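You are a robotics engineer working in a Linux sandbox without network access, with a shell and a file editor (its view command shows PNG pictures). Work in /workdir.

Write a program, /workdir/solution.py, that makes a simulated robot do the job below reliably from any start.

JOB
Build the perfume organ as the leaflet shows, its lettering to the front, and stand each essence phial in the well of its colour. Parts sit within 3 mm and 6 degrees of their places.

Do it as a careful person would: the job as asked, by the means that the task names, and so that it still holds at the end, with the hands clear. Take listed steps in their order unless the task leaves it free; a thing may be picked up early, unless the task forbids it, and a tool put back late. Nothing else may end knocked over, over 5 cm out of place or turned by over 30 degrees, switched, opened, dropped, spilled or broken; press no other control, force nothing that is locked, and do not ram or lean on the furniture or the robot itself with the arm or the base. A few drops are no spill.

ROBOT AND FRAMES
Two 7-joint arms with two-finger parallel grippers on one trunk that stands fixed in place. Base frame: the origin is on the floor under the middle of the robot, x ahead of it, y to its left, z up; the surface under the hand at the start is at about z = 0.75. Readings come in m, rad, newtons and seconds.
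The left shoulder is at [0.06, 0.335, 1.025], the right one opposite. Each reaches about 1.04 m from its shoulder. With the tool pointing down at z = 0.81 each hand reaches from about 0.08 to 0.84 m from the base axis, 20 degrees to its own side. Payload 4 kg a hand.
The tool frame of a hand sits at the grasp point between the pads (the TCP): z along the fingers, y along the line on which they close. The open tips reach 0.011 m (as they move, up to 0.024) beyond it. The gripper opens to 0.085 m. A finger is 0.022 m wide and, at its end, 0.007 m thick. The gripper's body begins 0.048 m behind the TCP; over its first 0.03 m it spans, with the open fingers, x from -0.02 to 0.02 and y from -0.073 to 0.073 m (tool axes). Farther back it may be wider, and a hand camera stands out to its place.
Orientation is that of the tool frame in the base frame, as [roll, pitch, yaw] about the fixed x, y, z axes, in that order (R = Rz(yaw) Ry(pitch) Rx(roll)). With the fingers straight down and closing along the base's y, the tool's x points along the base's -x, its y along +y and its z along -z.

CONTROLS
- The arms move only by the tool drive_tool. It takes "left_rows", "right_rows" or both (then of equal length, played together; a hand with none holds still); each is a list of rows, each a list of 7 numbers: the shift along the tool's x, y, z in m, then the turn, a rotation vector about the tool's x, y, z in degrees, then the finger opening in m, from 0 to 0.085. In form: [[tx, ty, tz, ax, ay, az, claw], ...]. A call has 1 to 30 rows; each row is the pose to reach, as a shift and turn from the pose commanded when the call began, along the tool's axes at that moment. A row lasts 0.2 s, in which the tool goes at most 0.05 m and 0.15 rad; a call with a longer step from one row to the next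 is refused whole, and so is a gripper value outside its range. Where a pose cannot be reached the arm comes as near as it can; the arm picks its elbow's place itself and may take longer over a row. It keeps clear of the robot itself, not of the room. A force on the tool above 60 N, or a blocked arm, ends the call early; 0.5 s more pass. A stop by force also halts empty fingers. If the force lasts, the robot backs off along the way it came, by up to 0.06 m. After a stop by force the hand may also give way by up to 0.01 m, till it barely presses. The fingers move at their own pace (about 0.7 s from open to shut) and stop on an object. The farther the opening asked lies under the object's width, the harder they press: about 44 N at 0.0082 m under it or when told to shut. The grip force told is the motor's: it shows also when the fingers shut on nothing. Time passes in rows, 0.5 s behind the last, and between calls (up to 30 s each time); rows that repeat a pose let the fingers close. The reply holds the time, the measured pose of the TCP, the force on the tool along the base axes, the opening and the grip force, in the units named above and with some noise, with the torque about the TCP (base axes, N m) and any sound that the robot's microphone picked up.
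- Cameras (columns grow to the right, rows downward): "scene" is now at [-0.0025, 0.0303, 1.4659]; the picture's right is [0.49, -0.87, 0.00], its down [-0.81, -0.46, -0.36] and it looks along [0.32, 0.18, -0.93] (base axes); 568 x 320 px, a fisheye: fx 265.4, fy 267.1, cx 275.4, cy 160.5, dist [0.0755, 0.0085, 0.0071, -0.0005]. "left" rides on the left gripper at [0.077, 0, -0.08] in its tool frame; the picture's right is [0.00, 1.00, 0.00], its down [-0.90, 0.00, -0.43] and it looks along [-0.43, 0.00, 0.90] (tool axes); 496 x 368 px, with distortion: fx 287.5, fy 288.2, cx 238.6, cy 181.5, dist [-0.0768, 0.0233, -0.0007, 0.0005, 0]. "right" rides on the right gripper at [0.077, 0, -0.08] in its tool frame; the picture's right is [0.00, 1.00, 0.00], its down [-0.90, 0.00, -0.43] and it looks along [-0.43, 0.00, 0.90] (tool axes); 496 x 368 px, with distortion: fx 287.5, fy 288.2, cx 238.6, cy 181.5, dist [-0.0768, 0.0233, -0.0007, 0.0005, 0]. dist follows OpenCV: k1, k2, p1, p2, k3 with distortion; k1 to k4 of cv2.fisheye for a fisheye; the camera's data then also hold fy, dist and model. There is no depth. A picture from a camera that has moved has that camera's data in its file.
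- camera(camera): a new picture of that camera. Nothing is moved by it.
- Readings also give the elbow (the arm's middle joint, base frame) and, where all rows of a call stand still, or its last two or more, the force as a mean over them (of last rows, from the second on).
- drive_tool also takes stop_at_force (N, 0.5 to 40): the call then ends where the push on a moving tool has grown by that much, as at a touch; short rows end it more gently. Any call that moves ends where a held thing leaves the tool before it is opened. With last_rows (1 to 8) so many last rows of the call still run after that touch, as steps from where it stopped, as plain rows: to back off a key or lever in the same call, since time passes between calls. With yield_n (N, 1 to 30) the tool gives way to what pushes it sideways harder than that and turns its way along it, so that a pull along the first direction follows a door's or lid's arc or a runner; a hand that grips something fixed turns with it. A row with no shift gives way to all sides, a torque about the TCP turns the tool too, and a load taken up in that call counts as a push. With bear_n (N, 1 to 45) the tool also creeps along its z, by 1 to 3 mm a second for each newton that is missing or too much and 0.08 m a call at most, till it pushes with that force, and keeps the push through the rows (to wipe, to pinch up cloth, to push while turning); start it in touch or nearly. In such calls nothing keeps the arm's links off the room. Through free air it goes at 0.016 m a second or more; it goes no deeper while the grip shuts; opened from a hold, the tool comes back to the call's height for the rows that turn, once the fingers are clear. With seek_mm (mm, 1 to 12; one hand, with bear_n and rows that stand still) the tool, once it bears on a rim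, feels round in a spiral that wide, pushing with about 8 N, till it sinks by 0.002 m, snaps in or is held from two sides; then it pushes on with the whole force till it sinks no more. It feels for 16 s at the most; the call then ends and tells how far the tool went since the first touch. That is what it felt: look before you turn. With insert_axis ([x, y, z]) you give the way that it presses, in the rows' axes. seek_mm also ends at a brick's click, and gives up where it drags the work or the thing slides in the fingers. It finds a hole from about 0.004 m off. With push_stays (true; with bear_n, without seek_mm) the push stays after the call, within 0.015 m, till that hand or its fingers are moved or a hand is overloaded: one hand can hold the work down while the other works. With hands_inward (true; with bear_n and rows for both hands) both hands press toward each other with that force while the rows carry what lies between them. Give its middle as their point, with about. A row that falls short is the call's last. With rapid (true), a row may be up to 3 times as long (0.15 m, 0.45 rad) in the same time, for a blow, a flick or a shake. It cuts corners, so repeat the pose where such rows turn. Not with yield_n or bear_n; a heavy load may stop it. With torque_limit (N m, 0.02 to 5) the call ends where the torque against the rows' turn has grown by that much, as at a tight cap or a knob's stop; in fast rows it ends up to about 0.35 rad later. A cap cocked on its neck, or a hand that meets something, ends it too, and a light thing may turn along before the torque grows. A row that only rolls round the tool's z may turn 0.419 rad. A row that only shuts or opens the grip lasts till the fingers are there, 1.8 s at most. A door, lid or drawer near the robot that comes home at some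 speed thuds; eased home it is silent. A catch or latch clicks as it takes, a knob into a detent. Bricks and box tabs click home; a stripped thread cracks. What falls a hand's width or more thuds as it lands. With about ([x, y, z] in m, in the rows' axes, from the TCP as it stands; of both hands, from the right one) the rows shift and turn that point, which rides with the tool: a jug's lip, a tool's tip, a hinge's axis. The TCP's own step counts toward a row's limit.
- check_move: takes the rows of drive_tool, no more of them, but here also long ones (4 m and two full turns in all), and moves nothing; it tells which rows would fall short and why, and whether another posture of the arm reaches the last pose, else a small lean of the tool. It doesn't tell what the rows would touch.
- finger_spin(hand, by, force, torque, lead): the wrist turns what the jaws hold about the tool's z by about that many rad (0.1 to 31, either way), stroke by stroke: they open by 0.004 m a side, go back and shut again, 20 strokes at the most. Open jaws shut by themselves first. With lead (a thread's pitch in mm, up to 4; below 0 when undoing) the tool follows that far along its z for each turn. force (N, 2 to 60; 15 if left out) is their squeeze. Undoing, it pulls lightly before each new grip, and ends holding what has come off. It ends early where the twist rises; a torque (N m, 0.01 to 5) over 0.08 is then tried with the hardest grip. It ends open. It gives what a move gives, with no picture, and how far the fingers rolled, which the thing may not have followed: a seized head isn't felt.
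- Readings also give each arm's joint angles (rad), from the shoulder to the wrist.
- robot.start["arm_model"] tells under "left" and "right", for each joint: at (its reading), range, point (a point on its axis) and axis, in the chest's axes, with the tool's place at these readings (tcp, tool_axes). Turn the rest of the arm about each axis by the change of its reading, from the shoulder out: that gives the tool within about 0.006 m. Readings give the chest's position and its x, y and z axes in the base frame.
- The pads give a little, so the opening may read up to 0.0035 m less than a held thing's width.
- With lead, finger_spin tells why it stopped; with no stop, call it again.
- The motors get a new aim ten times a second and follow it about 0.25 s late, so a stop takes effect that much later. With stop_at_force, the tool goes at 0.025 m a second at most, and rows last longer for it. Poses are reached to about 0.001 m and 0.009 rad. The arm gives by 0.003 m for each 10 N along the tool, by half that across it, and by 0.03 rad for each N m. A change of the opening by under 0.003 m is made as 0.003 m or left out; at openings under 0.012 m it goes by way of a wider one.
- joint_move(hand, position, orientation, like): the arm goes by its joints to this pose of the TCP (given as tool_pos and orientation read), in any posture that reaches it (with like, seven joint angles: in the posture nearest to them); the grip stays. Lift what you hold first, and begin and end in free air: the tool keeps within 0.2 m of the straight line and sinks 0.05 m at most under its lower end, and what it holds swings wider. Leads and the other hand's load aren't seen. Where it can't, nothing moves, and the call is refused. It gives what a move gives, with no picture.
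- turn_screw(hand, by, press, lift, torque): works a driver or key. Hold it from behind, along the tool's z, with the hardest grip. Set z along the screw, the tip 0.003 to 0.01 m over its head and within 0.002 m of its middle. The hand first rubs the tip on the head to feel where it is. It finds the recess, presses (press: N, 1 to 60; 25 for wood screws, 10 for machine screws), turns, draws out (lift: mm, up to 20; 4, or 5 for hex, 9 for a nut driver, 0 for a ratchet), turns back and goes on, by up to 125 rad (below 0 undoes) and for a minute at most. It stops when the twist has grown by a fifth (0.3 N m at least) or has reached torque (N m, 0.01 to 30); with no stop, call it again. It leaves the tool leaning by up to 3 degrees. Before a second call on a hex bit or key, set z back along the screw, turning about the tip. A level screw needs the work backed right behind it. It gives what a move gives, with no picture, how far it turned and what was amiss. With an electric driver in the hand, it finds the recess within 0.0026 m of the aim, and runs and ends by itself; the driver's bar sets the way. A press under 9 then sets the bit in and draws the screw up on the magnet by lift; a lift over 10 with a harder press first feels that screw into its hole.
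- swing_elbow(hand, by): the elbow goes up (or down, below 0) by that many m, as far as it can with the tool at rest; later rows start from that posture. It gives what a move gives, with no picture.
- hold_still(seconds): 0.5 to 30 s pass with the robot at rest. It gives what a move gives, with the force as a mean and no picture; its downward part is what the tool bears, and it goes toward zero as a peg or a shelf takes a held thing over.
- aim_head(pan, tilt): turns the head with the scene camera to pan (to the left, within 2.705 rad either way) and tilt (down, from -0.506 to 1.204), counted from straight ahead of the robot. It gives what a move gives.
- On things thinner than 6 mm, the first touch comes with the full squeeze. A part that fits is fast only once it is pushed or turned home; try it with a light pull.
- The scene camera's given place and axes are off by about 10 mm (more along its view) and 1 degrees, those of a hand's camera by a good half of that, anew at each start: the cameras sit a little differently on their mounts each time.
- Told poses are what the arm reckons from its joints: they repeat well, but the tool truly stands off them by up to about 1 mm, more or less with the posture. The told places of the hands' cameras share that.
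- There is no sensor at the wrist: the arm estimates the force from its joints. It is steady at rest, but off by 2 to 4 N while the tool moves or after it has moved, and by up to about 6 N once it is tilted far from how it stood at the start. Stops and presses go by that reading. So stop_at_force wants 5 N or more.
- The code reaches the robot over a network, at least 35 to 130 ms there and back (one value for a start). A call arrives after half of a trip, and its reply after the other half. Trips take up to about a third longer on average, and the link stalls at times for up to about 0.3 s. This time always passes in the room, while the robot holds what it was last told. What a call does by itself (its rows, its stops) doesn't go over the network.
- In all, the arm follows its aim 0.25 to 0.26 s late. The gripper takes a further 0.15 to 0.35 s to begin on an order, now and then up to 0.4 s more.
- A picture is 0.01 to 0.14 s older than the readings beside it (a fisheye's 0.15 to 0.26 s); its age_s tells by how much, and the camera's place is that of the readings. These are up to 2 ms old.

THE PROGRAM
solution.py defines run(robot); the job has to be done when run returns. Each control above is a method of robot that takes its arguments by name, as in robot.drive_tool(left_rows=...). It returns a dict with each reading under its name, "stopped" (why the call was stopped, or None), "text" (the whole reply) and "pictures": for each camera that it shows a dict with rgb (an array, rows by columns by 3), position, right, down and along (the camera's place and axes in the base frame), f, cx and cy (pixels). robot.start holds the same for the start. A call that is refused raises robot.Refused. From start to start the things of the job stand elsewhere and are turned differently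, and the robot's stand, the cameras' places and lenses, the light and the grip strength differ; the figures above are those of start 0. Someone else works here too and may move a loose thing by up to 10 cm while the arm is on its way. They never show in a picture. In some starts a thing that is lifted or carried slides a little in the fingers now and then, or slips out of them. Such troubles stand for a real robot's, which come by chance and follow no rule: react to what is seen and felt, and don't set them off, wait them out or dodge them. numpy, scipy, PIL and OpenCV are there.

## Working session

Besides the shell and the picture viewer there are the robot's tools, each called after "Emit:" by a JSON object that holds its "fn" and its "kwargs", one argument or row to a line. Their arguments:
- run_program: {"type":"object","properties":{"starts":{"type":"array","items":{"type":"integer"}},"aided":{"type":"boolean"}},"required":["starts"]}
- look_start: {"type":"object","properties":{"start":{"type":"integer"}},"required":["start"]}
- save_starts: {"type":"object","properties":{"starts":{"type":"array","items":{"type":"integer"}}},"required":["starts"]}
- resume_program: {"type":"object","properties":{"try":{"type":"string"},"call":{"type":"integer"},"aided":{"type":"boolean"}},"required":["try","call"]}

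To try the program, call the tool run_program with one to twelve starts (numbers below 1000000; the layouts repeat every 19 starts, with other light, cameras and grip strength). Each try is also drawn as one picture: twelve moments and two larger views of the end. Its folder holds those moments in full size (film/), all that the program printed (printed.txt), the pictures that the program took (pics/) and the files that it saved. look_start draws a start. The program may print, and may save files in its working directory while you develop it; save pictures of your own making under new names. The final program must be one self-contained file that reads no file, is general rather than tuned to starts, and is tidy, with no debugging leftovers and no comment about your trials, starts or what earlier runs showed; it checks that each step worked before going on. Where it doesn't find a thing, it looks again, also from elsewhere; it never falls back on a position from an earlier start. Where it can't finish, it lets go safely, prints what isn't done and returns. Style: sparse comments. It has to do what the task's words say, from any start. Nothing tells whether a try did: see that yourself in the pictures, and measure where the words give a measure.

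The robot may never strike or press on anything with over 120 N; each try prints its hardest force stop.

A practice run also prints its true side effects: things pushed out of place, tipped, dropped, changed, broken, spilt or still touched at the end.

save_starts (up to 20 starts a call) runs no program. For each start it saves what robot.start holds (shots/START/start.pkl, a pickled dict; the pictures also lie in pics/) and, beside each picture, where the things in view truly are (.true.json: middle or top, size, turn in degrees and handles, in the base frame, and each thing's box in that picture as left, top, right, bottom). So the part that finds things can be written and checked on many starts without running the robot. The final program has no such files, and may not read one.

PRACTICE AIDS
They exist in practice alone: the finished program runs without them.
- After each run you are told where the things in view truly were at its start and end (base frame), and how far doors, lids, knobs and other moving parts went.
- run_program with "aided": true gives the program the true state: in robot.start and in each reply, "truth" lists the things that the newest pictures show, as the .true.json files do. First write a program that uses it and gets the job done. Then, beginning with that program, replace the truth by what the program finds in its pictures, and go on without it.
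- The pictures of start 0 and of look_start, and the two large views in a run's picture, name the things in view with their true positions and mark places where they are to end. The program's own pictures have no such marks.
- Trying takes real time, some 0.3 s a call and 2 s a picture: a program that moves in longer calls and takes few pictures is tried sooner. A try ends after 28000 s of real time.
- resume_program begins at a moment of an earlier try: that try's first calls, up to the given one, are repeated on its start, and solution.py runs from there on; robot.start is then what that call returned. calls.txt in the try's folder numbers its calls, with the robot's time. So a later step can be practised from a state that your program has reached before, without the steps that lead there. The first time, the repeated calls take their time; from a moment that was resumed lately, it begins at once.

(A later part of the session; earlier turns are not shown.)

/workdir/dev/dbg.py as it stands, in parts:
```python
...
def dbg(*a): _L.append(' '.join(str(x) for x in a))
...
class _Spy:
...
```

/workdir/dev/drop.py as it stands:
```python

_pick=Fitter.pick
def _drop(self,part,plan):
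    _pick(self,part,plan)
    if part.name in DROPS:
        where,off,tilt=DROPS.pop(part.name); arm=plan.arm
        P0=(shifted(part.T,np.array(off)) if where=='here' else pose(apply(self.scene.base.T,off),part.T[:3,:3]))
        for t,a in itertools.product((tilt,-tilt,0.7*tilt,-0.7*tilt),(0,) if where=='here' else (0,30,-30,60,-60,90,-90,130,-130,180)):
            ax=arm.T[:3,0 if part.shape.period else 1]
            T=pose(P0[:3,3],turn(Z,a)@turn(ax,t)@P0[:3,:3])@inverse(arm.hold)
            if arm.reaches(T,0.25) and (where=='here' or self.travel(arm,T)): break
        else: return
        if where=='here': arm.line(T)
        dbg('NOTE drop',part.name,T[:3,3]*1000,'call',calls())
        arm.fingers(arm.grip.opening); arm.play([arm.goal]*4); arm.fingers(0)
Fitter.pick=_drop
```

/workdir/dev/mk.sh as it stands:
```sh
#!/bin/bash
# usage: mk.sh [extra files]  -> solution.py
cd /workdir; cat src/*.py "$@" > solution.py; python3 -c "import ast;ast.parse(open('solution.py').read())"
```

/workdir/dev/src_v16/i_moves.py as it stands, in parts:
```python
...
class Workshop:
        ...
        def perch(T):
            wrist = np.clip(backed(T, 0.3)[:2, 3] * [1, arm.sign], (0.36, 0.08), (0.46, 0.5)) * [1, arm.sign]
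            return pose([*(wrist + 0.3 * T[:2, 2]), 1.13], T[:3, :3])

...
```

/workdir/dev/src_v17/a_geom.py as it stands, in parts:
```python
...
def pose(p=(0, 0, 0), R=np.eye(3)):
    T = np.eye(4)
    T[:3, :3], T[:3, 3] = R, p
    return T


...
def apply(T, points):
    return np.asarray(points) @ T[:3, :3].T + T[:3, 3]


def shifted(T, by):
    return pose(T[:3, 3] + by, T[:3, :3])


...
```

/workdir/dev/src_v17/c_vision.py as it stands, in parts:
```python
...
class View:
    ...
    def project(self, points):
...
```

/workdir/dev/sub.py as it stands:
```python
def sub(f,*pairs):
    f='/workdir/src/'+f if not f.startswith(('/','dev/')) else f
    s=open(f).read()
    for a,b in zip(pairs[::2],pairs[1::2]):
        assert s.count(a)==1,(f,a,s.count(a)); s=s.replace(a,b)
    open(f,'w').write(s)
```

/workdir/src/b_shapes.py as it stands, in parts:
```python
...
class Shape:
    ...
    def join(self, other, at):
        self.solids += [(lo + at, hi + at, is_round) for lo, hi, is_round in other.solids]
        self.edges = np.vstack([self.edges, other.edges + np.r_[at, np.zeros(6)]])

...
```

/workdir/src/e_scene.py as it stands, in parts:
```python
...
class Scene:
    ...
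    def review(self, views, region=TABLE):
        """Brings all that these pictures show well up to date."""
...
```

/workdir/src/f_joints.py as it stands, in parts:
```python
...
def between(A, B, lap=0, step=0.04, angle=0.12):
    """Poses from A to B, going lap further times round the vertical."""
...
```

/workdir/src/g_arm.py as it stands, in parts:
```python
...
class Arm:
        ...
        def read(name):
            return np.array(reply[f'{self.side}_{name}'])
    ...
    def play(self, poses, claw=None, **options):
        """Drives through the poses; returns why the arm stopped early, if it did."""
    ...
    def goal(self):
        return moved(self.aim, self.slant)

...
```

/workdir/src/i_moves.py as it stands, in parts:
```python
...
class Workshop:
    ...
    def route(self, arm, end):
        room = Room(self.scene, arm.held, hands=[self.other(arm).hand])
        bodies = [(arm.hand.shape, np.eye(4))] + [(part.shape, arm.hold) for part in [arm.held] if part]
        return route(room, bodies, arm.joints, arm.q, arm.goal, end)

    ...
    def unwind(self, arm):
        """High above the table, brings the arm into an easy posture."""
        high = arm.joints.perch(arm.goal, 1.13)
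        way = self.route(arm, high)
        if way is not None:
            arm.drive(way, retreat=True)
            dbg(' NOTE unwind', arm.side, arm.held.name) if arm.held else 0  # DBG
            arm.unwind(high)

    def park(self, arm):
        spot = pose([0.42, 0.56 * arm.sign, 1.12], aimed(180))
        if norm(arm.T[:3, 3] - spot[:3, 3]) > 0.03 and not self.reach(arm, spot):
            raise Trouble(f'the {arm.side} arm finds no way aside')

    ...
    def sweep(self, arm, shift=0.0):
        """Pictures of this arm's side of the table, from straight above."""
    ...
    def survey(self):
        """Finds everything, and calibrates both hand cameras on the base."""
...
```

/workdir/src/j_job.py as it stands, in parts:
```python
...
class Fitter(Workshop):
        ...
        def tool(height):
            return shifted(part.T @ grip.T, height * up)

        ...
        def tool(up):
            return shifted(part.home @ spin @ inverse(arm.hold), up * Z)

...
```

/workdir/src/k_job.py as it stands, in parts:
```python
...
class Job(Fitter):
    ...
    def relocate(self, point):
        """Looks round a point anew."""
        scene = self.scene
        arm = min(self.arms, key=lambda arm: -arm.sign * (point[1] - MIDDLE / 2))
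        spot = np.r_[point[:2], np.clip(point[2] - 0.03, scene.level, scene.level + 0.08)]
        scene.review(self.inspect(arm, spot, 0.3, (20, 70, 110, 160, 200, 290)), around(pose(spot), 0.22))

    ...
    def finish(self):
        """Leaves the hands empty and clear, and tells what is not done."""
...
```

```bash
cd /workdir && cp -r src dev/src_v18 && python3 - <<'E'
exec(open('/workdir/dev/sub.py').read())
sub('i_moves.py','''        high = arm.joints.perch(arm.goal, 1.13)
        way = self.route(arm, high)
        if way is not None:
''','''        high = arm.joints.perch(arm.goal, 1.13)
        way = self.route(arm, high)
        # Out of a tight spot it feels its way up, then rights the tool.
        for T in (shifted(arm.goal, 0.04 * Z), pose(arm.goal[:3, 3] + 0.14 * Z, high[:3, :3])):
            if way is None and arm.goal[2, 3] < 1.1:
                dbg(' NOTE escape', arm.side, arm.goal[:3, 3] * 1000)  # DBG
                arm.play(between(arm.goal, T, step=0.005), stop_at_force=10)
                way = self.route(arm, high)
        if way is not None:
''')
E
cat > /tmp/probe.py <<'E'

def run(robot):
    j=Job(robot); j.survey(); j.finish()
_run2=run
def run(robot):
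    _run2(_Spy(robot)); print('\n'.join(_L))
E
python3 - <<'E'
s=open('/tmp/s62.py').read()
print(s[:80])
E
dev/mk.sh dev/dbg.py /tmp/s62.py /tmp/probe.py
```

```text
_W={'base': [[0.002701624685231441, 0.9999961770154754, -0.0005892185455992153,
```

Emit:
{"fn": "resume_program", "kwargs": {
  "try": "029_start62",
  "call": 341,
  "aided": true
}}

```text
start 62: the program ran to its end; ended at 713 s after 7 calls; force stops 0; side effects: none; picture: runs/033_start62/film.png
truly, at the start (base frame, m): organ base middle [0.488, 0.1, 0.77], turned -90.0 degrees; stepped cheek middle [0.576, -0.218, 0.845], turned -180.0 degrees; stepped cheek middle [0.628, -0.218, 0.845], turned -180.0 degrees; green tier middle [0.479, 0.39, 0.767], turned -90.0 degrees; brown essence phial middle [0.461, -0.272, 0.788], turned -69.0 degrees; black essence phial middle [0.393, -0.203, 0.788], turned -111.0 degrees; teal essence phial middle [0.519, -0.154, 0.788], turned -43.0 degrees; grey essence phial middle [0.461, -0.095, 0.788], turned -108.0 degrees; pink tier middle [0.555, 0.39, 0.767], turned -90.0 degrees; red essence phial middle [0.403, -0.095, 0.788], turned -160.0 degrees; purple essence phial middle [0.519, -0.272, 0.788], turned -17.0 degrees; pink essence phial middle [0.461, -0.154, 0.788], turned -95.0 degrees; blue essence phial middle [0.403, -0.272, 0.788], turned -121.0 degrees; cream tier middle [0.403, 0.39, 0.767], turned -90.0 degrees; yellow essence phial middle [0.519, -0.213, 0.788], turned -30.0 degrees; green essence phial middle [0.461, -0.213, 0.788], turned -82.0 degrees
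truly, at the end (base frame, m): organ base middle [0.488, 0.1, 0.77], turned -90.0 degrees; stepped cheek middle [0.51, -0.012, 0.859], turned -90.0 degrees; stepped cheek middle [0.509, 0.212, 0.859], turned -90.0 degrees; green tier middle [0.452, 0.1, 0.801], turned -90.0 degrees; brown essence phial middle [0.461, -0.272, 0.788], turned -69.0 degrees; black essence phial middle [0.392, -0.202, 0.788], turned -110.0 degrees; teal essence phial middle [0.519, -0.154, 0.788], turned -43.0 degrees; grey essence phial middle [0.434, -0.124, 0.772], turned -76.0 degrees; pink tier middle [0.501, 0.1, 0.833], turned -90.0 degrees; red essence phial middle [0.403, -0.095, 0.788], turned -160.0 degrees; purple essence phial middle [0.519, -0.272, 0.788], turned -17.0 degrees; pink essence phial middle [0.461, -0.154, 0.788], turned -95.0 degrees; blue essence phial middle [0.525, -0.23, 0.772], turned 86.0 degrees; cream tier middle [0.549, 0.1, 0.865], turned -90.0 degrees; yellow essence phial middle [0.548, 0.174, 0.89], turned 61.0 degrees; green essence phial middle [0.408, -0.223, 0.772], turned -35.0 degrees
Not in place: yellow phial, green phial, white phial, orange phial, red phial, purple phial, pink phial, blue phial, brown phial, black phial, teal phial, grey phial, strip pot
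 NOTE escape right [ 490.5 -105.6  864.9]
 NOTE escape right [ 490.6 -105.6  905. ]
```

```bash
cd /workdir && cat > /tmp/d2.py <<'E'
DROPS={'strip pot':('here',(0.06,0,0.03),-50)}
E
cat >> /tmp/d2.py <<'E'
_sv=Workshop.survey
def _sv2(self):
    _sv(self)
    for a in self.arms: self.park(a)
    views=[v for arm in self.arms for v in self.sweep(arm)]
    self.scene.review(views)
    self.relocate(np.array([0.45,-0.2,0.78]))
    self.relocate(apply(self.scene.base.T, [0, 0.02, 0.12]))
Workshop.survey=_sv2
E
dev/mk.sh dev/dbg.py /tmp/s62.py /tmp/d2.py dev/drop.py; tail -2 runs/033_start62/calls.txt
```

```text
347 708.8 s joint_move
348 713.0 s drive_tool
```

Emit:
{"fn": "resume_program", "kwargs": {
  "try": "029_start62",
  "call": 341,
  "aided": true
}}

```text
start 62: the program ran to its end; ended at 3640 s after 1087 calls; force stops 0; side effects: none; picture: runs/034_start62/film.png
truly, at the start (base frame, m): organ base middle [0.488, 0.1, 0.77], turned -90.0 degrees; stepped cheek middle [0.576, -0.218, 0.845], turned -180.0 degrees; stepped cheek middle [0.628, -0.218, 0.845], turned -180.0 degrees; green tier middle [0.479, 0.39, 0.767], turned -90.0 degrees; brown essence phial middle [0.461, -0.272, 0.788], turned -69.0 degrees; black essence phial middle [0.393, -0.203, 0.788], turned -111.0 degrees; teal essence phial middle [0.519, -0.154, 0.788], turned -43.0 degrees; grey essence phial middle [0.461, -0.095, 0.788], turned -108.0 degrees; pink tier middle [0.555, 0.39, 0.767], turned -90.0 degrees; red essence phial middle [0.403, -0.095, 0.788], turned -160.0 degrees; purple essence phial middle [0.519, -0.272, 0.788], turned -17.0 degrees; pink essence phial middle [0.461, -0.154, 0.788], turned -95.0 degrees; blue essence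 phial middle [0.403, -0.272, 0.788], turned -121.0 degrees; cream tier middle [0.403, 0.39, 0.767], turned -90.0 degrees; yellow essence phial middle [0.519, -0.213, 0.788], turned -30.0 degrees; green essence phial middle [0.461, -0.213, 0.788], turned -82.0 degrees
truly, at the end (base frame, m): organ base middle [0.488, 0.1, 0.77], turned -90.0 degrees; stepped cheek middle [0.51, -0.012, 0.859], turned -90.0 degrees; stepped cheek middle [0.509, 0.212, 0.859], turned -90.0 degrees; green tier middle [0.452, 0.1, 0.801], turned -90.0 degrees; brown essence phial middle [0.452, 0.175, 0.826], turned -128.0 degrees; black essence phial middle [0.452, 0.125, 0.826], turned 46.0 degrees; teal essence phial middle [0.452, 0.074, 0.826], turned 84.0 degrees; grey essence phial middle [0.453, 0.025, 0.826], turned 93.0 degrees; pink tier middle [0.501, 0.1, 0.833], turned -90.0 degrees; red essence phial middle [0.501, 0.174, 0.858], turned 16.0 degrees; purple essence phial middle [0.501, 0.126, 0.858], turned -78.0 degrees; pink essence phial middle [0.502, 0.075, 0.858], turned -124.0 degrees; blue essence phial middle [0.5, 0.026, 0.858], turned -75.0 degrees; cream tier middle [0.549, 0.1, 0.865], turned -90.0 degrees; yellow essence phial middle [0.548, 0.174, 0.89], turned 61.0 degrees; green essence phial middle [0.549, 0.124, 0.89], turned -2.0 degrees
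the yellow phial is not where it was
no grip for the white phial
no grip for the white phial
the orange phial is not where it was
the orange phial is not where it was
no grip for the white phial
no grip for the white phial
no grip for the white phial
no grip for the white phial
the strip pot slipped out of the fingers
the strip pot does not go in
the right arm stopped: fell short
the right arm stopped: fell short
the strip pot is not where it was
the strip pot does not go in
the strip pot does not go in
Not in place: yellow phial, white phial, strip pot
calls 1087 sim 3639.9 pics 340 real 2218
```

```bash
cd /workdir && cat dev/sum.sh; grep -nE "TROUBLE|NOTE|found|call [0-9]+|sweep|BLOCKED|SEEK|SLID" runs/034_start62/log.txt | cut -c1-170 | head -150
```

```text
#!/bin/bash
# sum.sh run-prefix : the eventful lines of each log
for d in /workdir/runs/$1*; do echo "== $(basename $d) $(tail -2 $d/printed.txt | tr '\n' ' ' | cut -c1-150)"; awk '/^look over/ {over=1} / call [0-9]+$/ {cur=$0; shown=0; started=1; if($0 ~ /NOTE/) print; next} /BLOCKED|SEEK|SLID|TROUBLE|SOUND|sweep|Traceback|Error|NOTE/ || (started && /  found/) { if(!shown){print cur; shown=1}; print }' $d/log.txt | cut -c1-${2:-110} | head -${3:-40}; done
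1: NOTE escape right [ 490.5 -105.6  864.9]
2: NOTE escape right [ 490.6 -105.5  905. ]
38:  found white phial 0.55 hue 0.5 lean 45 [814.6 229.9 759.8]
39:  found orange phial 0.88 hue 0.2 lean 90 [488.6 -74.7 771.5]
40:  found blue phial 0.75 hue 0.0 lean 100 [ 496.4 -228.1  779.1]
41:  found grey phial 0.63 hue 0.0 lean 109 [ 464.9 -122.6  787. ]
42:  found white phial 0.55 hue 0.5 lean 45 [814.6 229.9 759.8]
43:  found orange phial 0.88 hue 0.2 lean 90 [488.6 -74.7 771.5]
44:  found blue phial 0.75 hue 0.0 lean 100 [ 496.4 -228.1  779.1]
45:  found grey phial 0.63 hue 0.0 lean 109 [ 464.9 -122.6  787. ]
90:  found grey phial 0.63 hue 0.1 lean 120 [ 458.6 -107.6  789.5]
91:  found grey phial 0.63 hue 0.1 lean 120 [ 458.6 -107.6  789.5]
92: sweep for yellow phial None
121:  found green phial 0.86 hue 0.1 lean 90 [ 425.4 -198.6  770. ]
122:  found grey phial 0.56 hue 0.0 lean 68 [ 460.3 -113.8  763. ]
123:  found green phial 0.86 hue 0.1 lean 90 [ 425.4 -198.6  770. ]
124:  found grey phial 0.56 hue 0.0 lean 68 [ 460.3 -113.8  763. ]
125: sweep for yellow phial [0.5 0.2 0.9]
170: sweep for yellow phial [0.6 0.2 0.9]
213:  found yellow phial 0.56 hue 0.1 lean 68 [592.4 189.1 890. ]
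214:yellow phial left 4.9 call 192
217:TROUBLE 195 ('the yellow phial is not where it was',) None
233: sweep for yellow phial None
263: sweep for yellow phial [0.6 0.2 0.9]
307: sweep for yellow phial [0.6 0.2 0.9]
350:black phial NOTE aside right [396.9 159.8 773.2] call 331
366:green phial right 1.4 left 1.4 call 348
386:TROUBLE 382 ('no grip for the white phial',) None
397:TROUBLE 395 ('no grip for the white phial',) None
407:orange phial right 1.4 left 1.6 call 410
415:TROUBLE 417 ('the orange phial is not where it was',) None
437:  found orange phial 0.55 hue 0.2 lean 0 [ 553.4 -117.7  720. ]
438:orange phial right 2.9 call 429
441:TROUBLE 435 ('the orange phial is not where it was',) None
465:  found orange phial 0.75 hue 0.2 lean 85 [509.3 -97.5 770.4]
466:  found orange phial 0.75 hue 0.2 lean 85 [509.3 -97.5 770.4]
467:red phial left 1.6 call 453
481:purple phial right 2.5 call 474
496:pink phial right 2.2 call 497
513:blue phial right 1.3 left 1.2 call 518
533:brown phial right 2.2 call 552
546:black phial left 1.8 call 573
558:teal phial right 1.8 call 594
571:grey phial left 6.2 call 616
581: SLID 212 0.74 0.38 106 [ -4.8  -0.4   6.6   0.6 136.6  -0.6]
588:TROUBLE 640 ('no grip for the white phial',) None
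591:TROUBLE 653 ('no grip for the white phial',) None
594:orange phial right 0.9 left 1.7 call 668
602: SLID 226 0.81 0.75 124 [  0.3  -0.1  -0.8  -0.1 -27.4   0.5]
615:TROUBLE 707 ('no grip for the white phial',) None
618:TROUBLE 720 ('no grip for the white phial',) None
621:strip pot right 2.4 call 735
627:NOTE drop strip pot [ 421.3 -207.   838.7] call 746
628:TROUBLE 750 ('the strip pot slipped out of the fingers',) None
632:  found strip pot 0.78 hue 0.9 lean 90 [ 443.4 -195.6  769.6]
633:  found strip pot 0.78 hue 0.9 lean 90 [ 443.4 -195.6  769.6]
634:strip pot NOTE aside left [ 520.6 -154.2  758.7] call 763
643:strip pot right 2.4 call 782
653: BLOCKED [ 0.4 -0.2 33.3  1.6 -1.6 -4.8] [4.1 1.4 2.5] stopped in row 5 (
654: SEEK [ -0.    0.4  32.8  -1.4   1.4 -19.9] [ 2.3 -2.  11.1] None
659: BLOCKED [ 0.2  0.3 33.1 -2.2 -3.   1.3] [1.4 0.6 5.3] stopped in row 4 (
660: SEEK [  0.1  -0.5  32.9  11.9  -5.1 -17.8] [2.5 2.  8.7] None
665: BLOCKED [ 0.2  0.4 33.   2.3  3.5 -2.4] [2.6 1.  3.3] stopped in row 5 (
666: SEEK [  2.2  -2.6  32.7   9.2  -8.6 -15.5] [7.1 3.9 7.4] None
671: BLOCKED [-0.6  0.3 32.   4.3  1.4 -1.1] [3.1 1.5 2.8] stopped in row 5 (
672: SEEK [  1.5  -2.4  32.    9.3  -2.7 -21. ] [5.4 3.9 7.5] None
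673:TROUBLE 828 ('the strip pot does not go in',) None
690:strip pot right 3.1 call 854
699: BLOCKED [-0.2  1.3 36.1  4.  -4.3  5.2] [2.4 0.1 2.8] stopped in row 4 (
700: SEEK [  0.1   0.6  30.1   6.  -12.3   4.7] [1.6 1.3 4. ] stopped in row 3 (right hand): it sank and bears again, or i
705: BLOCKED [ 0.1 -0.2 29.9 -2.   0.4 -5.1] [2.  0.  3.6] stopped in row 6 (
706: SEEK [ -3.2  -0.8  29.6  -8.8   6.5 -19.3] [0.6 3.  6.4] None
708: SLID 281 0.90 0.84 30 [  9.2   0.1  -7.8  -0.2 141.9  -0. ]
710:TROUBLE 886 ('the right arm stopped: fell short',) None
711:TROUBLE 888 ('the right arm stopped: fell short',) None
713: SLID 282 0.89 0.85 19 [   0.4   -0.    -0.7   -0.  -339.5   -0. ]
716:TROUBLE 895 ('the strip pot is not where it was',) None
722:  found strip pot 0.81 hue 1.2 lean 90 [ 480.3 -204.6  768.9]
723:  found strip pot 0.81 hue 1.2 lean 90 [ 480.3 -204.6  768.9]
724:grey phial right 2.7 call 907
735:strip pot right 6.2 call 928
744: BLOCKED [  0.2  -0.6   6.  -11.8  -0.5   5.3] [-0.7  0.6  4.3] stopped in row 12 
745: SEEK [-0.  -0.1  6.  -7.9 -0.5 28.3] [-1.9 -0.8  9.6] None
750: BLOCKED [-0.1 -0.2  6.  -2.8  2.5 -5.5] [-0.1  0.4  4.2] stopped in row 10 
751: SEEK [-0.2 -0.2  6.3 -3.9  0.  47.8] [0.2 3.1 7.7] None
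756: BLOCKED [ 0.5 -1.1  6.5 -6.6 -1.   1.9] [-0.7  0.9  3.6] stopped in row 11 
757: SEEK [ -0.2  -1.9   6.  -10.5  -4.8  76.1] [-1.1  1.5  9.7] None
762: BLOCKED [-0.1  0.   5.9 -2.6  0.9 -2.4] [-0.9  0.5  4.2] stopped in row 11 
763: SEEK [ 1.3  0.2  6.1 -3.6 -2.7 28.9] [1.3 2.3 7.2] None
764:TROUBLE 973 ('the strip pot does not go in',) None
781:strip pot right 12.2 call 997
790: BLOCKED [ 0.  -0.   6.5 -0.4 -2.  -4. ] [-1.2  1.7  4.6] stopped in row 10 
791: SEEK [ -1.2  -1.6   6.8   0.9 -11.2  79.5] [-3.2 11.   9.4] None
796: BLOCKED [-0.2  0.4  6.3  1.4 -1.9  3.9] [-0.7 -0.8  4.6] stopped in row 10 
797: SEEK [-9.4 -5.6  7.2 -6.6  0.2 27.2] [-0.2 -3.6 10.1] None
802: BLOCKED [ 0.4  0.3  6.5 -2.7 -2.6  3.5] [-0.2  0.   5.1] stopped in row 10 
803: SEEK [ -0.7  -0.7   6.3 -11.7  -2.8  70.5] [2.9 3.6 8.7] None
808: BLOCKED [-0.1 -0.4  6.3 -7.  -1.7 -5.5] [ 0.7 -1.2  4.8] stopped in row 10 
809: SEEK [-0.6 -0.5  6.3 -7.4  9.3 34.2] [ 0.1 -1.1  9.4] None
810:TROUBLE 1043 ('the strip pot does not go in',) None
828:look over call 1067
```

View /workdir/runs/034_start62/film.png

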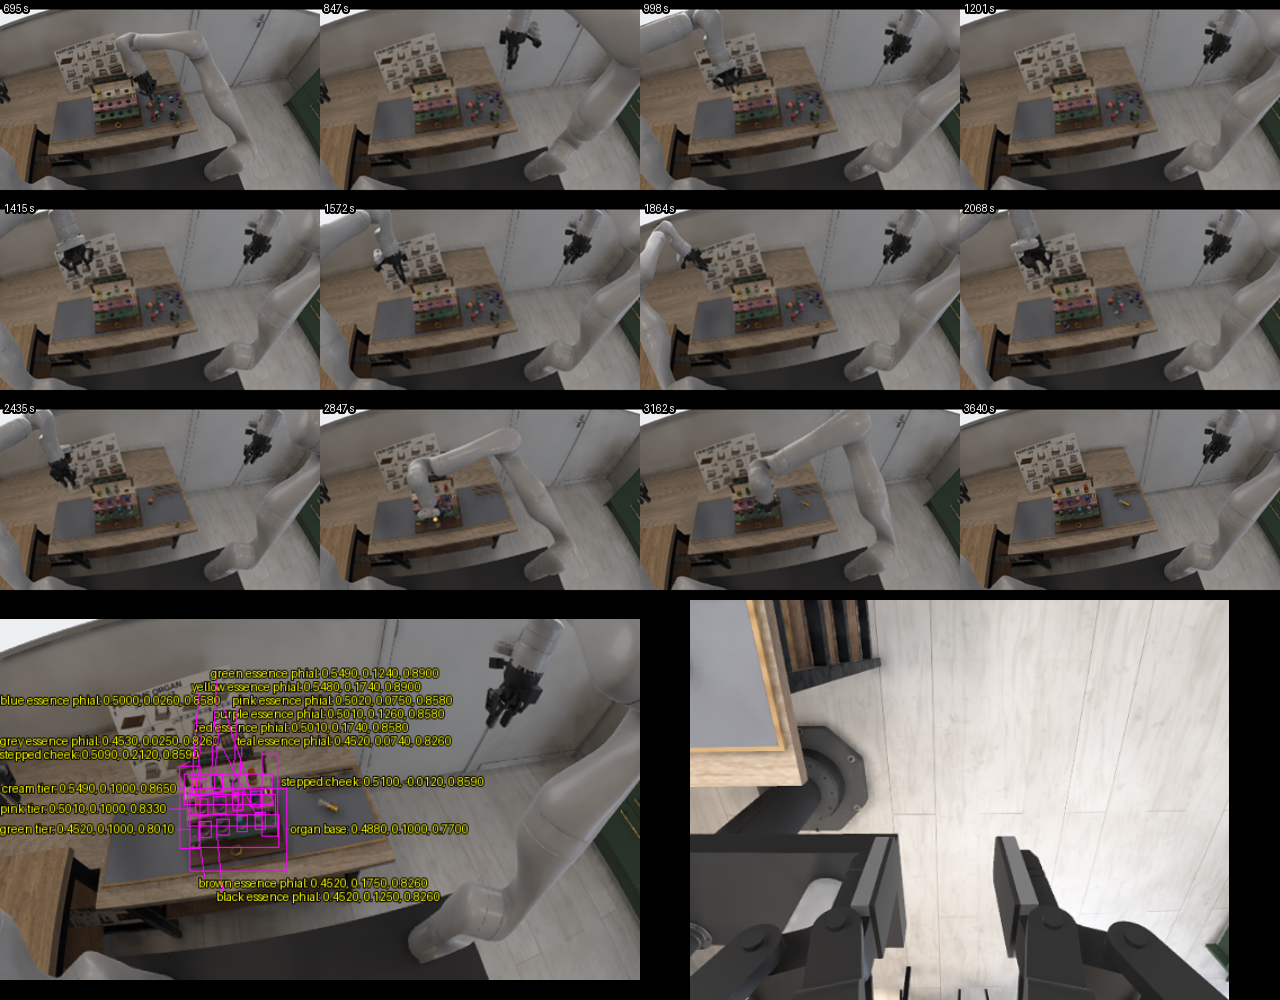

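```bash
cd /workdir && sed -n '621,660p;724,746p' runs/034_start62/log.txt | cut -c1-150; cat dev/rv.py | head -30
```

```text
strip pot right 2.4 call 735
  confirm strip pot [241] 0.76 0.66 40 hue 0.5 [-0.3  0.7  0.1  0.1 -0.4  0.5]
   refit | 0.75 0.69 40 [ 0.1 -0.1  0.1  0.3  0.4  0.8] | 0.90 0.87 40 [  0.5  -0.   -2.7   7.4 120.6  -0.5]
  confirm strip pot [242] 0.75 0.69 40 hue 0.4 [-0.2 -0.   0.1  0.  -0.5  0.9]
  confirm strip pot [243] 0.87 0.85 40 hue 0.1 [-0.4 -0.1  0.2 -0.3 -0.6  2.2]
 grip 23.9 [0.7 1.4 3.7]
NOTE drop strip pot [ 421.3 -207.   838.7] call 746
TROUBLE 750 ('the strip pot slipped out of the fingers',) None
   refit | 0.00 0.00 0 [0. 0. 0. 0. 0. 0.] | 0.00 0.00 0 [0. 0. 0. 0. 0. 0.]
   refit | 0.00 0.00 0 [0. 0. 0. 0. 0. 0.] | 0.00 0.00 0 [0. 0. 0. 0. 0. 0.]
   refit | 0.46 0.09 13 [ 0.1  5.  -0.2 -0.1  0.   0. ] | 0.68 0.18 11 [  5.9   3.2  -2.9  -4.6 142.    0.3]
  found strip pot 0.78 hue 0.9 lean 90 [ 443.4 -195.6  769.6]
  found strip pot 0.78 hue 0.9 lean 90 [ 443.4 -195.6  769.6]
strip pot NOTE aside left [ 520.6 -154.2  758.7] call 763
  confirm strip pot [250] 0.92 0.88 40 hue 0.4 [ 1.7  2.  -1.  -0.1  0.1 -9.6]
  confirm strip pot [251] 0.90 0.82 40 hue 0.3 [ 0.5 -0.  -0.4 -0.   0.1 -3.7]
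  confirm strip pot [252] 1.00 1.00 38 hue 0.6 [-0.9 -0.3  2.1 -0.2  0.3  3.7]
 grip 23.2 [-0.7 -0.6  2.4]
   refit | 0.71 0.73 23 [ 0.   0.1 -0.3 -0.6 -0.1  0. ] | 0.91 0.85 20 [ 0.1 -1.  -5.3 26.3 -0.1  0. ]
 hand 253 0.71 0.73 23 [-0.3 -0.   0.1  0.   0.6  0.1]
   refit | 0.36 0.24 28 [ 0.5 -4.9  0.1  0.1  0.  -0. ] | 0.81 0.69 40 [  0.   -1.9  20.6  38.7 -23.6   0. ]
  confirm strip pot [254] 0.81 0.69 40 hue 0.4 [ 1.8  0.  20.6 27.8 35.8 -0.2]
strip pot right 2.4 call 782
   refit | 0.73 0.65 40 [ 5.5 -1.7  0.3  0.4  0.2 -0.3] | 0.97 0.96 39 [  2.9  -1.4   8.9  27.8 -85.3   1.9]
  confirm strip pot [255] 0.97 0.96 39 hue 0.5 [ -2.6  -1.7   9.  -85.   28.3   5.1]
  confirm strip pot [256] 0.95 0.96 39 hue 0.5 [-0.4 -0.3 -0.  -0.1 -0.5  2.2]
  confirm strip pot [257] 0.90 0.95 40 hue 0.1 [-0.6 -0.2  1.2  0.1 -0.5  1.5]
 grip 23.2 [2.  2.3 3.8]
 hand 258 0.89 0.89 16 [-0.3 -0.1 -0.8  0.   0.4 -0. ]
 seat 0.73 141 [-0.6  1.  -0.1 -0.2  0.  -0.7]
 hand 259 0.99 0.99 17 [ 0.2  0.1 -0.5  0.   0.9  0. ]
 seat 0.72 128 [ 0.   0.  -0.3 -0.1 -0.  -0.3]
 BLOCKED [ 0.4 -0.2 33.3  1.6 -1.6 -4.8] [4.1 1.4 2.5] stopped in row 5 (
 SEEK [ -0.    0.4  32.8  -1.4   1.4 -19.9] [ 2.3 -2.  11.1] None
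 hand 260 0.88 0.89 17 [ 0.   0.1 -0.2 -0.   0.2  0. ]
 seat 0.72 128 [-0.1  0.1  0.1 -0.1  0.1 -0.4]
 hand 261 0.85 0.85 17 [ 0.1 -0.  -0.1  0.   0.2 -0. ]
 seat 0.76 130 [-0.   0.1  0.1 -0.2  0.1  0.9]
 BLOCKED [ 0.2  0.3 33.1 -2.2 -3.   1.3] [1.4 0.6 5.3] stopped in row 4 (
 SEEK [  0.1  -0.5  32.9  11.9  -5.1 -17.8] [2.5 2.  8.7] None
grey phial right 2.7 call 907
  confirm grey phial [290] 0.92 0.86 50 hue 0.0 [-0.2  0.  -0.1  0.4 -0.1  0. ]
  confirm grey phial [291] 0.91 0.89 64 hue 0.3 [ 0.   0.4  0.2  0.5  0.1 -0. ]
  confirm grey phial [292] 0.83 0.74 70 hue 0.6 [ 0.2 -0.   0.8 -0.  -0.2  0. ]
 grip 20.1 [ 3.7 -0.9  3.2]
 hand 293 0.78 0.71 43 [-0.5 -0.   0.1 -0.  -2.5 -0. ]
 seat 0.92 50 [ 0.8  0.  -0.3  0.  -0.  -4.7]
 hand 294 0.84 0.74 43 [ 0.  -0.1  0.1  0.2 -1.1  0.1]
 seat 0.77 26 [-0.1  0.  -0.1  0.  -0.  -1.1]
 in [-0.  -0.2 -2.5 -1.8 -1.3  2.3] [1.3 1.2 4.6] None
  confirm grey phial [295] 0.87 0.82 46 hue 0.0 [ 1.  -0.1 -0.6  0.2  0.4 -0.1]
strip pot right 6.2 call 928
  confirm strip pot [296] 0.93 0.91 40 hue 1.4 [ -1.3  -0.5  -0.5   0.   -0.  -14.3]
  confirm strip pot [297] 0.96 0.95 40 hue 1.3 [-0.3 -0.1  0.  -0.   0.  -2.6]
  confirm strip pot [298] 0.95 0.92 38 hue 3.2 [ 0.1  0.3  1.7  0.  -0.   0.6]
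 grip 23.2 [4.7 1.8 5.4]
 hand 299 0.92 0.94 22 [-0.3  0.  -0.9  0.  -1.2  0. ]
 seat 0.70 332 [-0.3  0.8 -1.6 -0.3 -0.3 -2.2]
 hand 300 1.00 1.00 22 [ 0.1 -0.  -0.2  0.1 -0.3  0.1]
 seat 0.72 249 [-0.6  0.1 -0.4  0.1 -0.2  0.6]
 BLOCKED [  0.2  -0.6   6.  -11.8  -0.5   5.3] [-0.7  0.6  4.3] stopped in row 12 
 SEEK [-0.  -0.1  6.  -7.9 -0.5 28.3] [-1.9 -0.8  9.6] None
 hand 301 0.91 0.90 22 [ 0.1 -0.  -0.1  0.  -0.2  0. ]
# usage: rv.py run_dir out n n n ...  : overlays of the logged views
exec(open('/workdir/dev/load.py').read())
def views(d):
    D=pickle.load(open(d+'/views.pkl','rb')); V=[]
    for e in D['views']:
        p=dict(e['pic']); p['rgb']=cv2.imdecode(p['rgb'],1); eye=Eye(); eye.fix,eye.gain=e['fix'],e['gain']; v=View(p,eye,e['width']); v.e=e; v.n=len(V); v.side=e['side']; v.keep=[]; v.label=''; V.append(v)
    for n,l,th in D['keep']: V[n].keep=[Thing(globals()[s],T) for s,T in th]; V[n].label=l
    return V
def scene_of(v):
    S=Scene()
    for t in S.things: t.T=v.e['world'][t.name]
    return S
if __name__=='__main__':
    V=views(sys.argv[1]); s=float(sys.argv[2]); ns=[int(a) for a in sys.argv[3:]]
    mont([overlay(V[n],V[n].keep,s) for n in ns],'/workdir/v/a.png',max(1,min(len(ns),int(4/s))),labels=['%d %s'%(n%len(V),V[n].label) for n in ns])
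```

```bash
cd /workdir && dev/mk.sh dev/dbg.py && python3 dev/rv.py runs/034_start62 1 252 253 254 255 257 258 259 262 298 299 300 302
```

```text
(no output)
```

View /workdir/v/a.png

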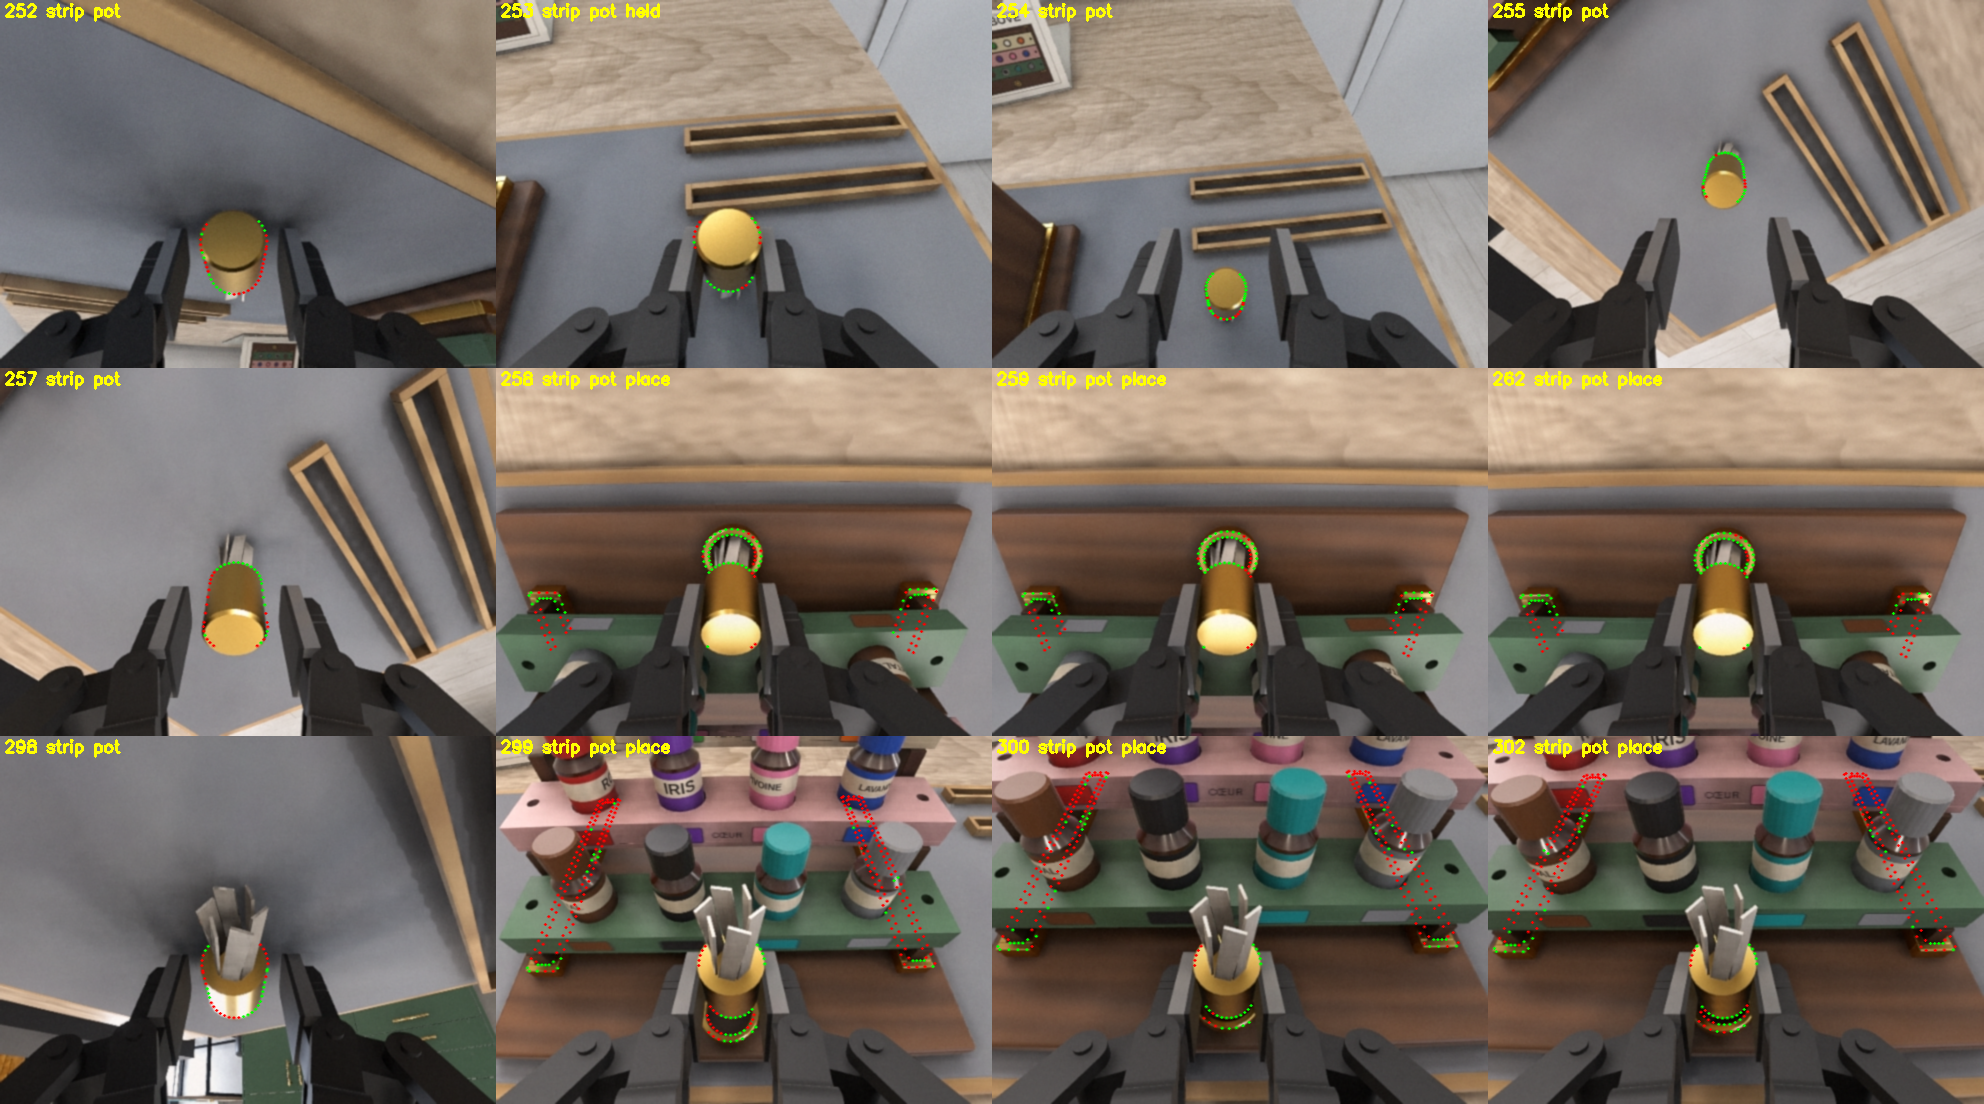

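```bash
cd /workdir && sed -n '571,587p;674,689p;711,723p' runs/034_start62/log.txt | cut -c1-150; python3 - <<'E'
exec(open('/workdir/dev/rv.py').read().split("if __name__")[0])
V=views('runs/034_start62')
import cv2
def crop(v,p,r=60,s=4):
    uv=v.project(np.array(p)); u,w=int(uv[0]),int(uv[1])
    im=np.clip(v.rgb,0,255).astype(np.uint8); im=cv2.copyMakeBorder(im,r,r,r,r,cv2.BORDER_CONSTANT)
    return cv2.resize(im[w:w+2*r,u:u+2*r],None,fx=s,fy=s,interpolation=cv2.INTER_CUBIC)
ims=[crop(V[n],[0.443,-0.1956,0.77],40,4) for n in range(244,250)]
ims+=[cv2.resize(np.clip(V[n].rgb,0,255).astype(np.uint8)[180:340,160:320],None,fx=2,fy=2,interpolation=cv2.INTER_CUBIC) for n in (299,300,302,304,306,316)]
im=np.vstack([np.hstack(ims[:6]),np.hstack(ims[6:])])
cv2.imwrite('v/a.png',im[...,::-1])
E
```

```text
grey phial left 6.2 call 616
   refit | 0.71 0.68 146 [ 0.1 -0.5  1.3  7.   0.9 -0.5] | 0.80 0.78 144 [-0.9 -0.4  1.1  9.  51.5 -3.5]
  confirm grey phial [209] 0.71 0.68 146 hue 0.2 [-1.4  0.2 -0.1  0.3 -1.3 -6.9]
    nb orange phial 209 0.60 120
   refit | 0.71 0.69 146 [-0.6 -0.2  0.2 -0.   2.1  0. ] | 0.79 0.80 144 [-1.  -0.  -0.6  5.2 68.   0.3]
  confirm grey phial [210] 0.71 0.69 146 hue 0.6 [-0.2  0.1  0.6  0.5 -2.   0.1]
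   refit | 0.65 0.59 148 [-0.2  0.   0.2  2.9  2.8 -0.2] | 0.78 0.61 144 [-0.7  0.  -0.7  6.2 71.  -0.4]
  confirm grey phial [211] 0.65 0.59 148 hue 0.4 [-0.1 -0.   0.2  0.7 -2.9 -2.7]
 grip 20.5 [-0.1  0.1  0.8]
   refit | 0.51 0.53 117 [-0.2 -0.9 -0.5 -0.6  4.4 -0. ] | 0.74 0.38 106 [ -0.6  -0.4  -2.5  -0.8 136.6   0. ]
 SLID 212 0.74 0.38 106 [ -4.8  -0.4   6.6   0.6 136.6  -0.6]
 seat 0.88 123 [-0.4  0.6 -0.4 -0.1  0.1 -2. ]
   refit | 0.67 0.44 106 [ 0.1 -0.5 -0.  -0.5 -0.3 -0. ] | 0.72 0.47 117 [ -0.3  -0.4   1.7  -1.3 -95.7  -0.4]
 hand 213 0.67 0.44 106 [-0.  -0.5  0.1  0.4 -0.3 -0.4]
 seat 0.83 101 [ 0.2 -0.1  0.3 -0.   0.   0.5]
 in [-0.3  0.1 -1.2 -0.8  5.1  0.9] [0.3 2.4 3. ] None
  confirm grey phial [214] 0.92 0.88 108 hue 0.1 [-0.7 -1.  -0.4  0.7 -0.8  0.2]
 hand 266 0.81 0.89 16 [-0.3 -0.1  0.   0.  -0.5 -0. ]
  confirm strip pot [267] 0.98 0.97 40 hue 0.5 [-2.  -3.2 -0.  -0.1 -0.4  1.7]
  confirm base [268, 269, 270, 271, 272, 273] 0.75 0.74 2904 hue 0.0 [-0.  -0.7  0.9 -2.   3.8 -1.2]
   refit | 0.70 0.68 752 [ 0.8 -0.6 -0.  -2.2  0.7  1.6] | 0.71 0.69 755 [  0.8  -0.7  -0.  -12.3   1.5   1.7]
  confirm cream tier [268, 269, 270, 271, 272, 273] 0.70 0.68 752 hue 4.1 [-0.6 -0.8 -0.   0.7  2.2  1.6]
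  confirm green phial [268, 269, 270, 271, 272, 273] 0.90 0.90 295 hue 1.3 [-0.   0.3 -0.3  2.2 -0.9  1.5]
  confirm orange phial [268, 269, 270, 271, 272, 273] 0.87 0.86 366 hue 1.3 [ 0.1  0.5 -0.3 -0.3 -0.1 -0.1]
  confirm red phial [268, 269, 270, 271, 272, 273] 0.84 0.80 286 hue 0.1 [ 0.5 -0.8 -0.5  0.6 -0.5  0.3]
  confirm purple phial [268, 269, 270, 271, 272, 273] 0.90 0.87 315 hue 0.2 [-0.4 -1.  -0.6 -0.1 -0.3  0.1]
  confirm pink phial [268, 269, 270, 271, 272, 273] 0.87 0.84 335 hue 0.1 [-0.5 -0.6 -1.   0.1  0.3 -0. ]
  confirm blue phial [268, 269, 270, 271, 272, 273] 0.90 0.88 404 hue 0.4 [ 0.4 -0.5 -1.3 -1.3  0.1 -0.4]
  confirm brown phial [268, 269, 270, 271, 272, 273] 0.81 0.77 254 hue 0.0 [-0.1 -1.6 -0.9 -0.7  0.  -0. ]
   refit | 0.68 0.62 285 [ 0.3 -1.8 -0.  -0.4 -0.3  0.1] | 0.68 0.61 286 [ 0.7 -2.2 -0.  -9.7 -8.7 -1.3]
  confirm black phial [268, 269, 270, 271, 272, 273] 0.68 0.62 285 hue 0.1 [ 0.3 -1.8 -0.  -0.4 -0.3  0.1]
  confirm teal phial [268, 269, 270, 271, 272, 273] 0.86 0.84 299 hue 0.0 [ 0.3 -1.4 -1.   0.8  0.   0. ]
  confirm grey phial [268, 269, 270, 271, 272, 273] 0.88 0.84 246 hue 0.1 [ 0.5 -1.  -1.1  0.2  0.2 -0. ]
TROUBLE 888 ('the right arm stopped: fell short',) None
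   refit | 0.53 0.47 27 [ 0.3  0.1  0.6  0.  -0.4 -0. ] | 0.89 0.85 19 [   8.9   -0.    -1.7    0.  -339.5    0.1]
 SLID 282 0.89 0.85 19 [   0.4   -0.    -0.7   -0.  -339.5   -0. ]
   refit | 0.37 0.21 28 [ 4.3  0.2 -0.4  0.1  0.   0.3] | 0.42 0.24 23 [   1.6    3.4    0.5 -135.8   10.    -0.7]
  confirm strip pot [283] 0.37 0.21 28 hue 9.8 [-2.4 -3.6 -0.1 -0.  -0.   0.3]
TROUBLE 895 ('the strip pot is not where it was',) None
  confirm grey phial [284, 285, 286, 287, 288, 289] 0.89 0.87 163 hue 0.1 [ 0.3  0.5 -1.9 -0.5  0.1 -0. ]
   refit | 0.00 0.00 0 [0. 0. 0. 0. 0. 0.] | 0.00 0.00 0 [0. 0. 0. 0. 0. 0.]
   refit | 0.00 0.00 0 [0. 0. 0. 0. 0. 0.] | 0.00 0.00 0 [0. 0. 0. 0. 0. 0.]
   refit | 0.22 0.15 55 [-0.4  0.3 -0.4 -0.  -0.1 -0. ] | 0.64 0.49 94 [  0.9  -2.2  -2.2 -65.8  26.7  -1.7]
   refit | 0.00 0.00 0 [0. 0. 0. 0. 0. 0.] | 0.00 0.00 0 [0. 0. 0. 0. 0. 0.]
  found strip pot 0.81 hue 1.2 lean 90 [ 480.3 -204.6  768.9]
  found strip pot 0.81 hue 1.2 lean 90 [ 480.3 -204.6  768.9]
```

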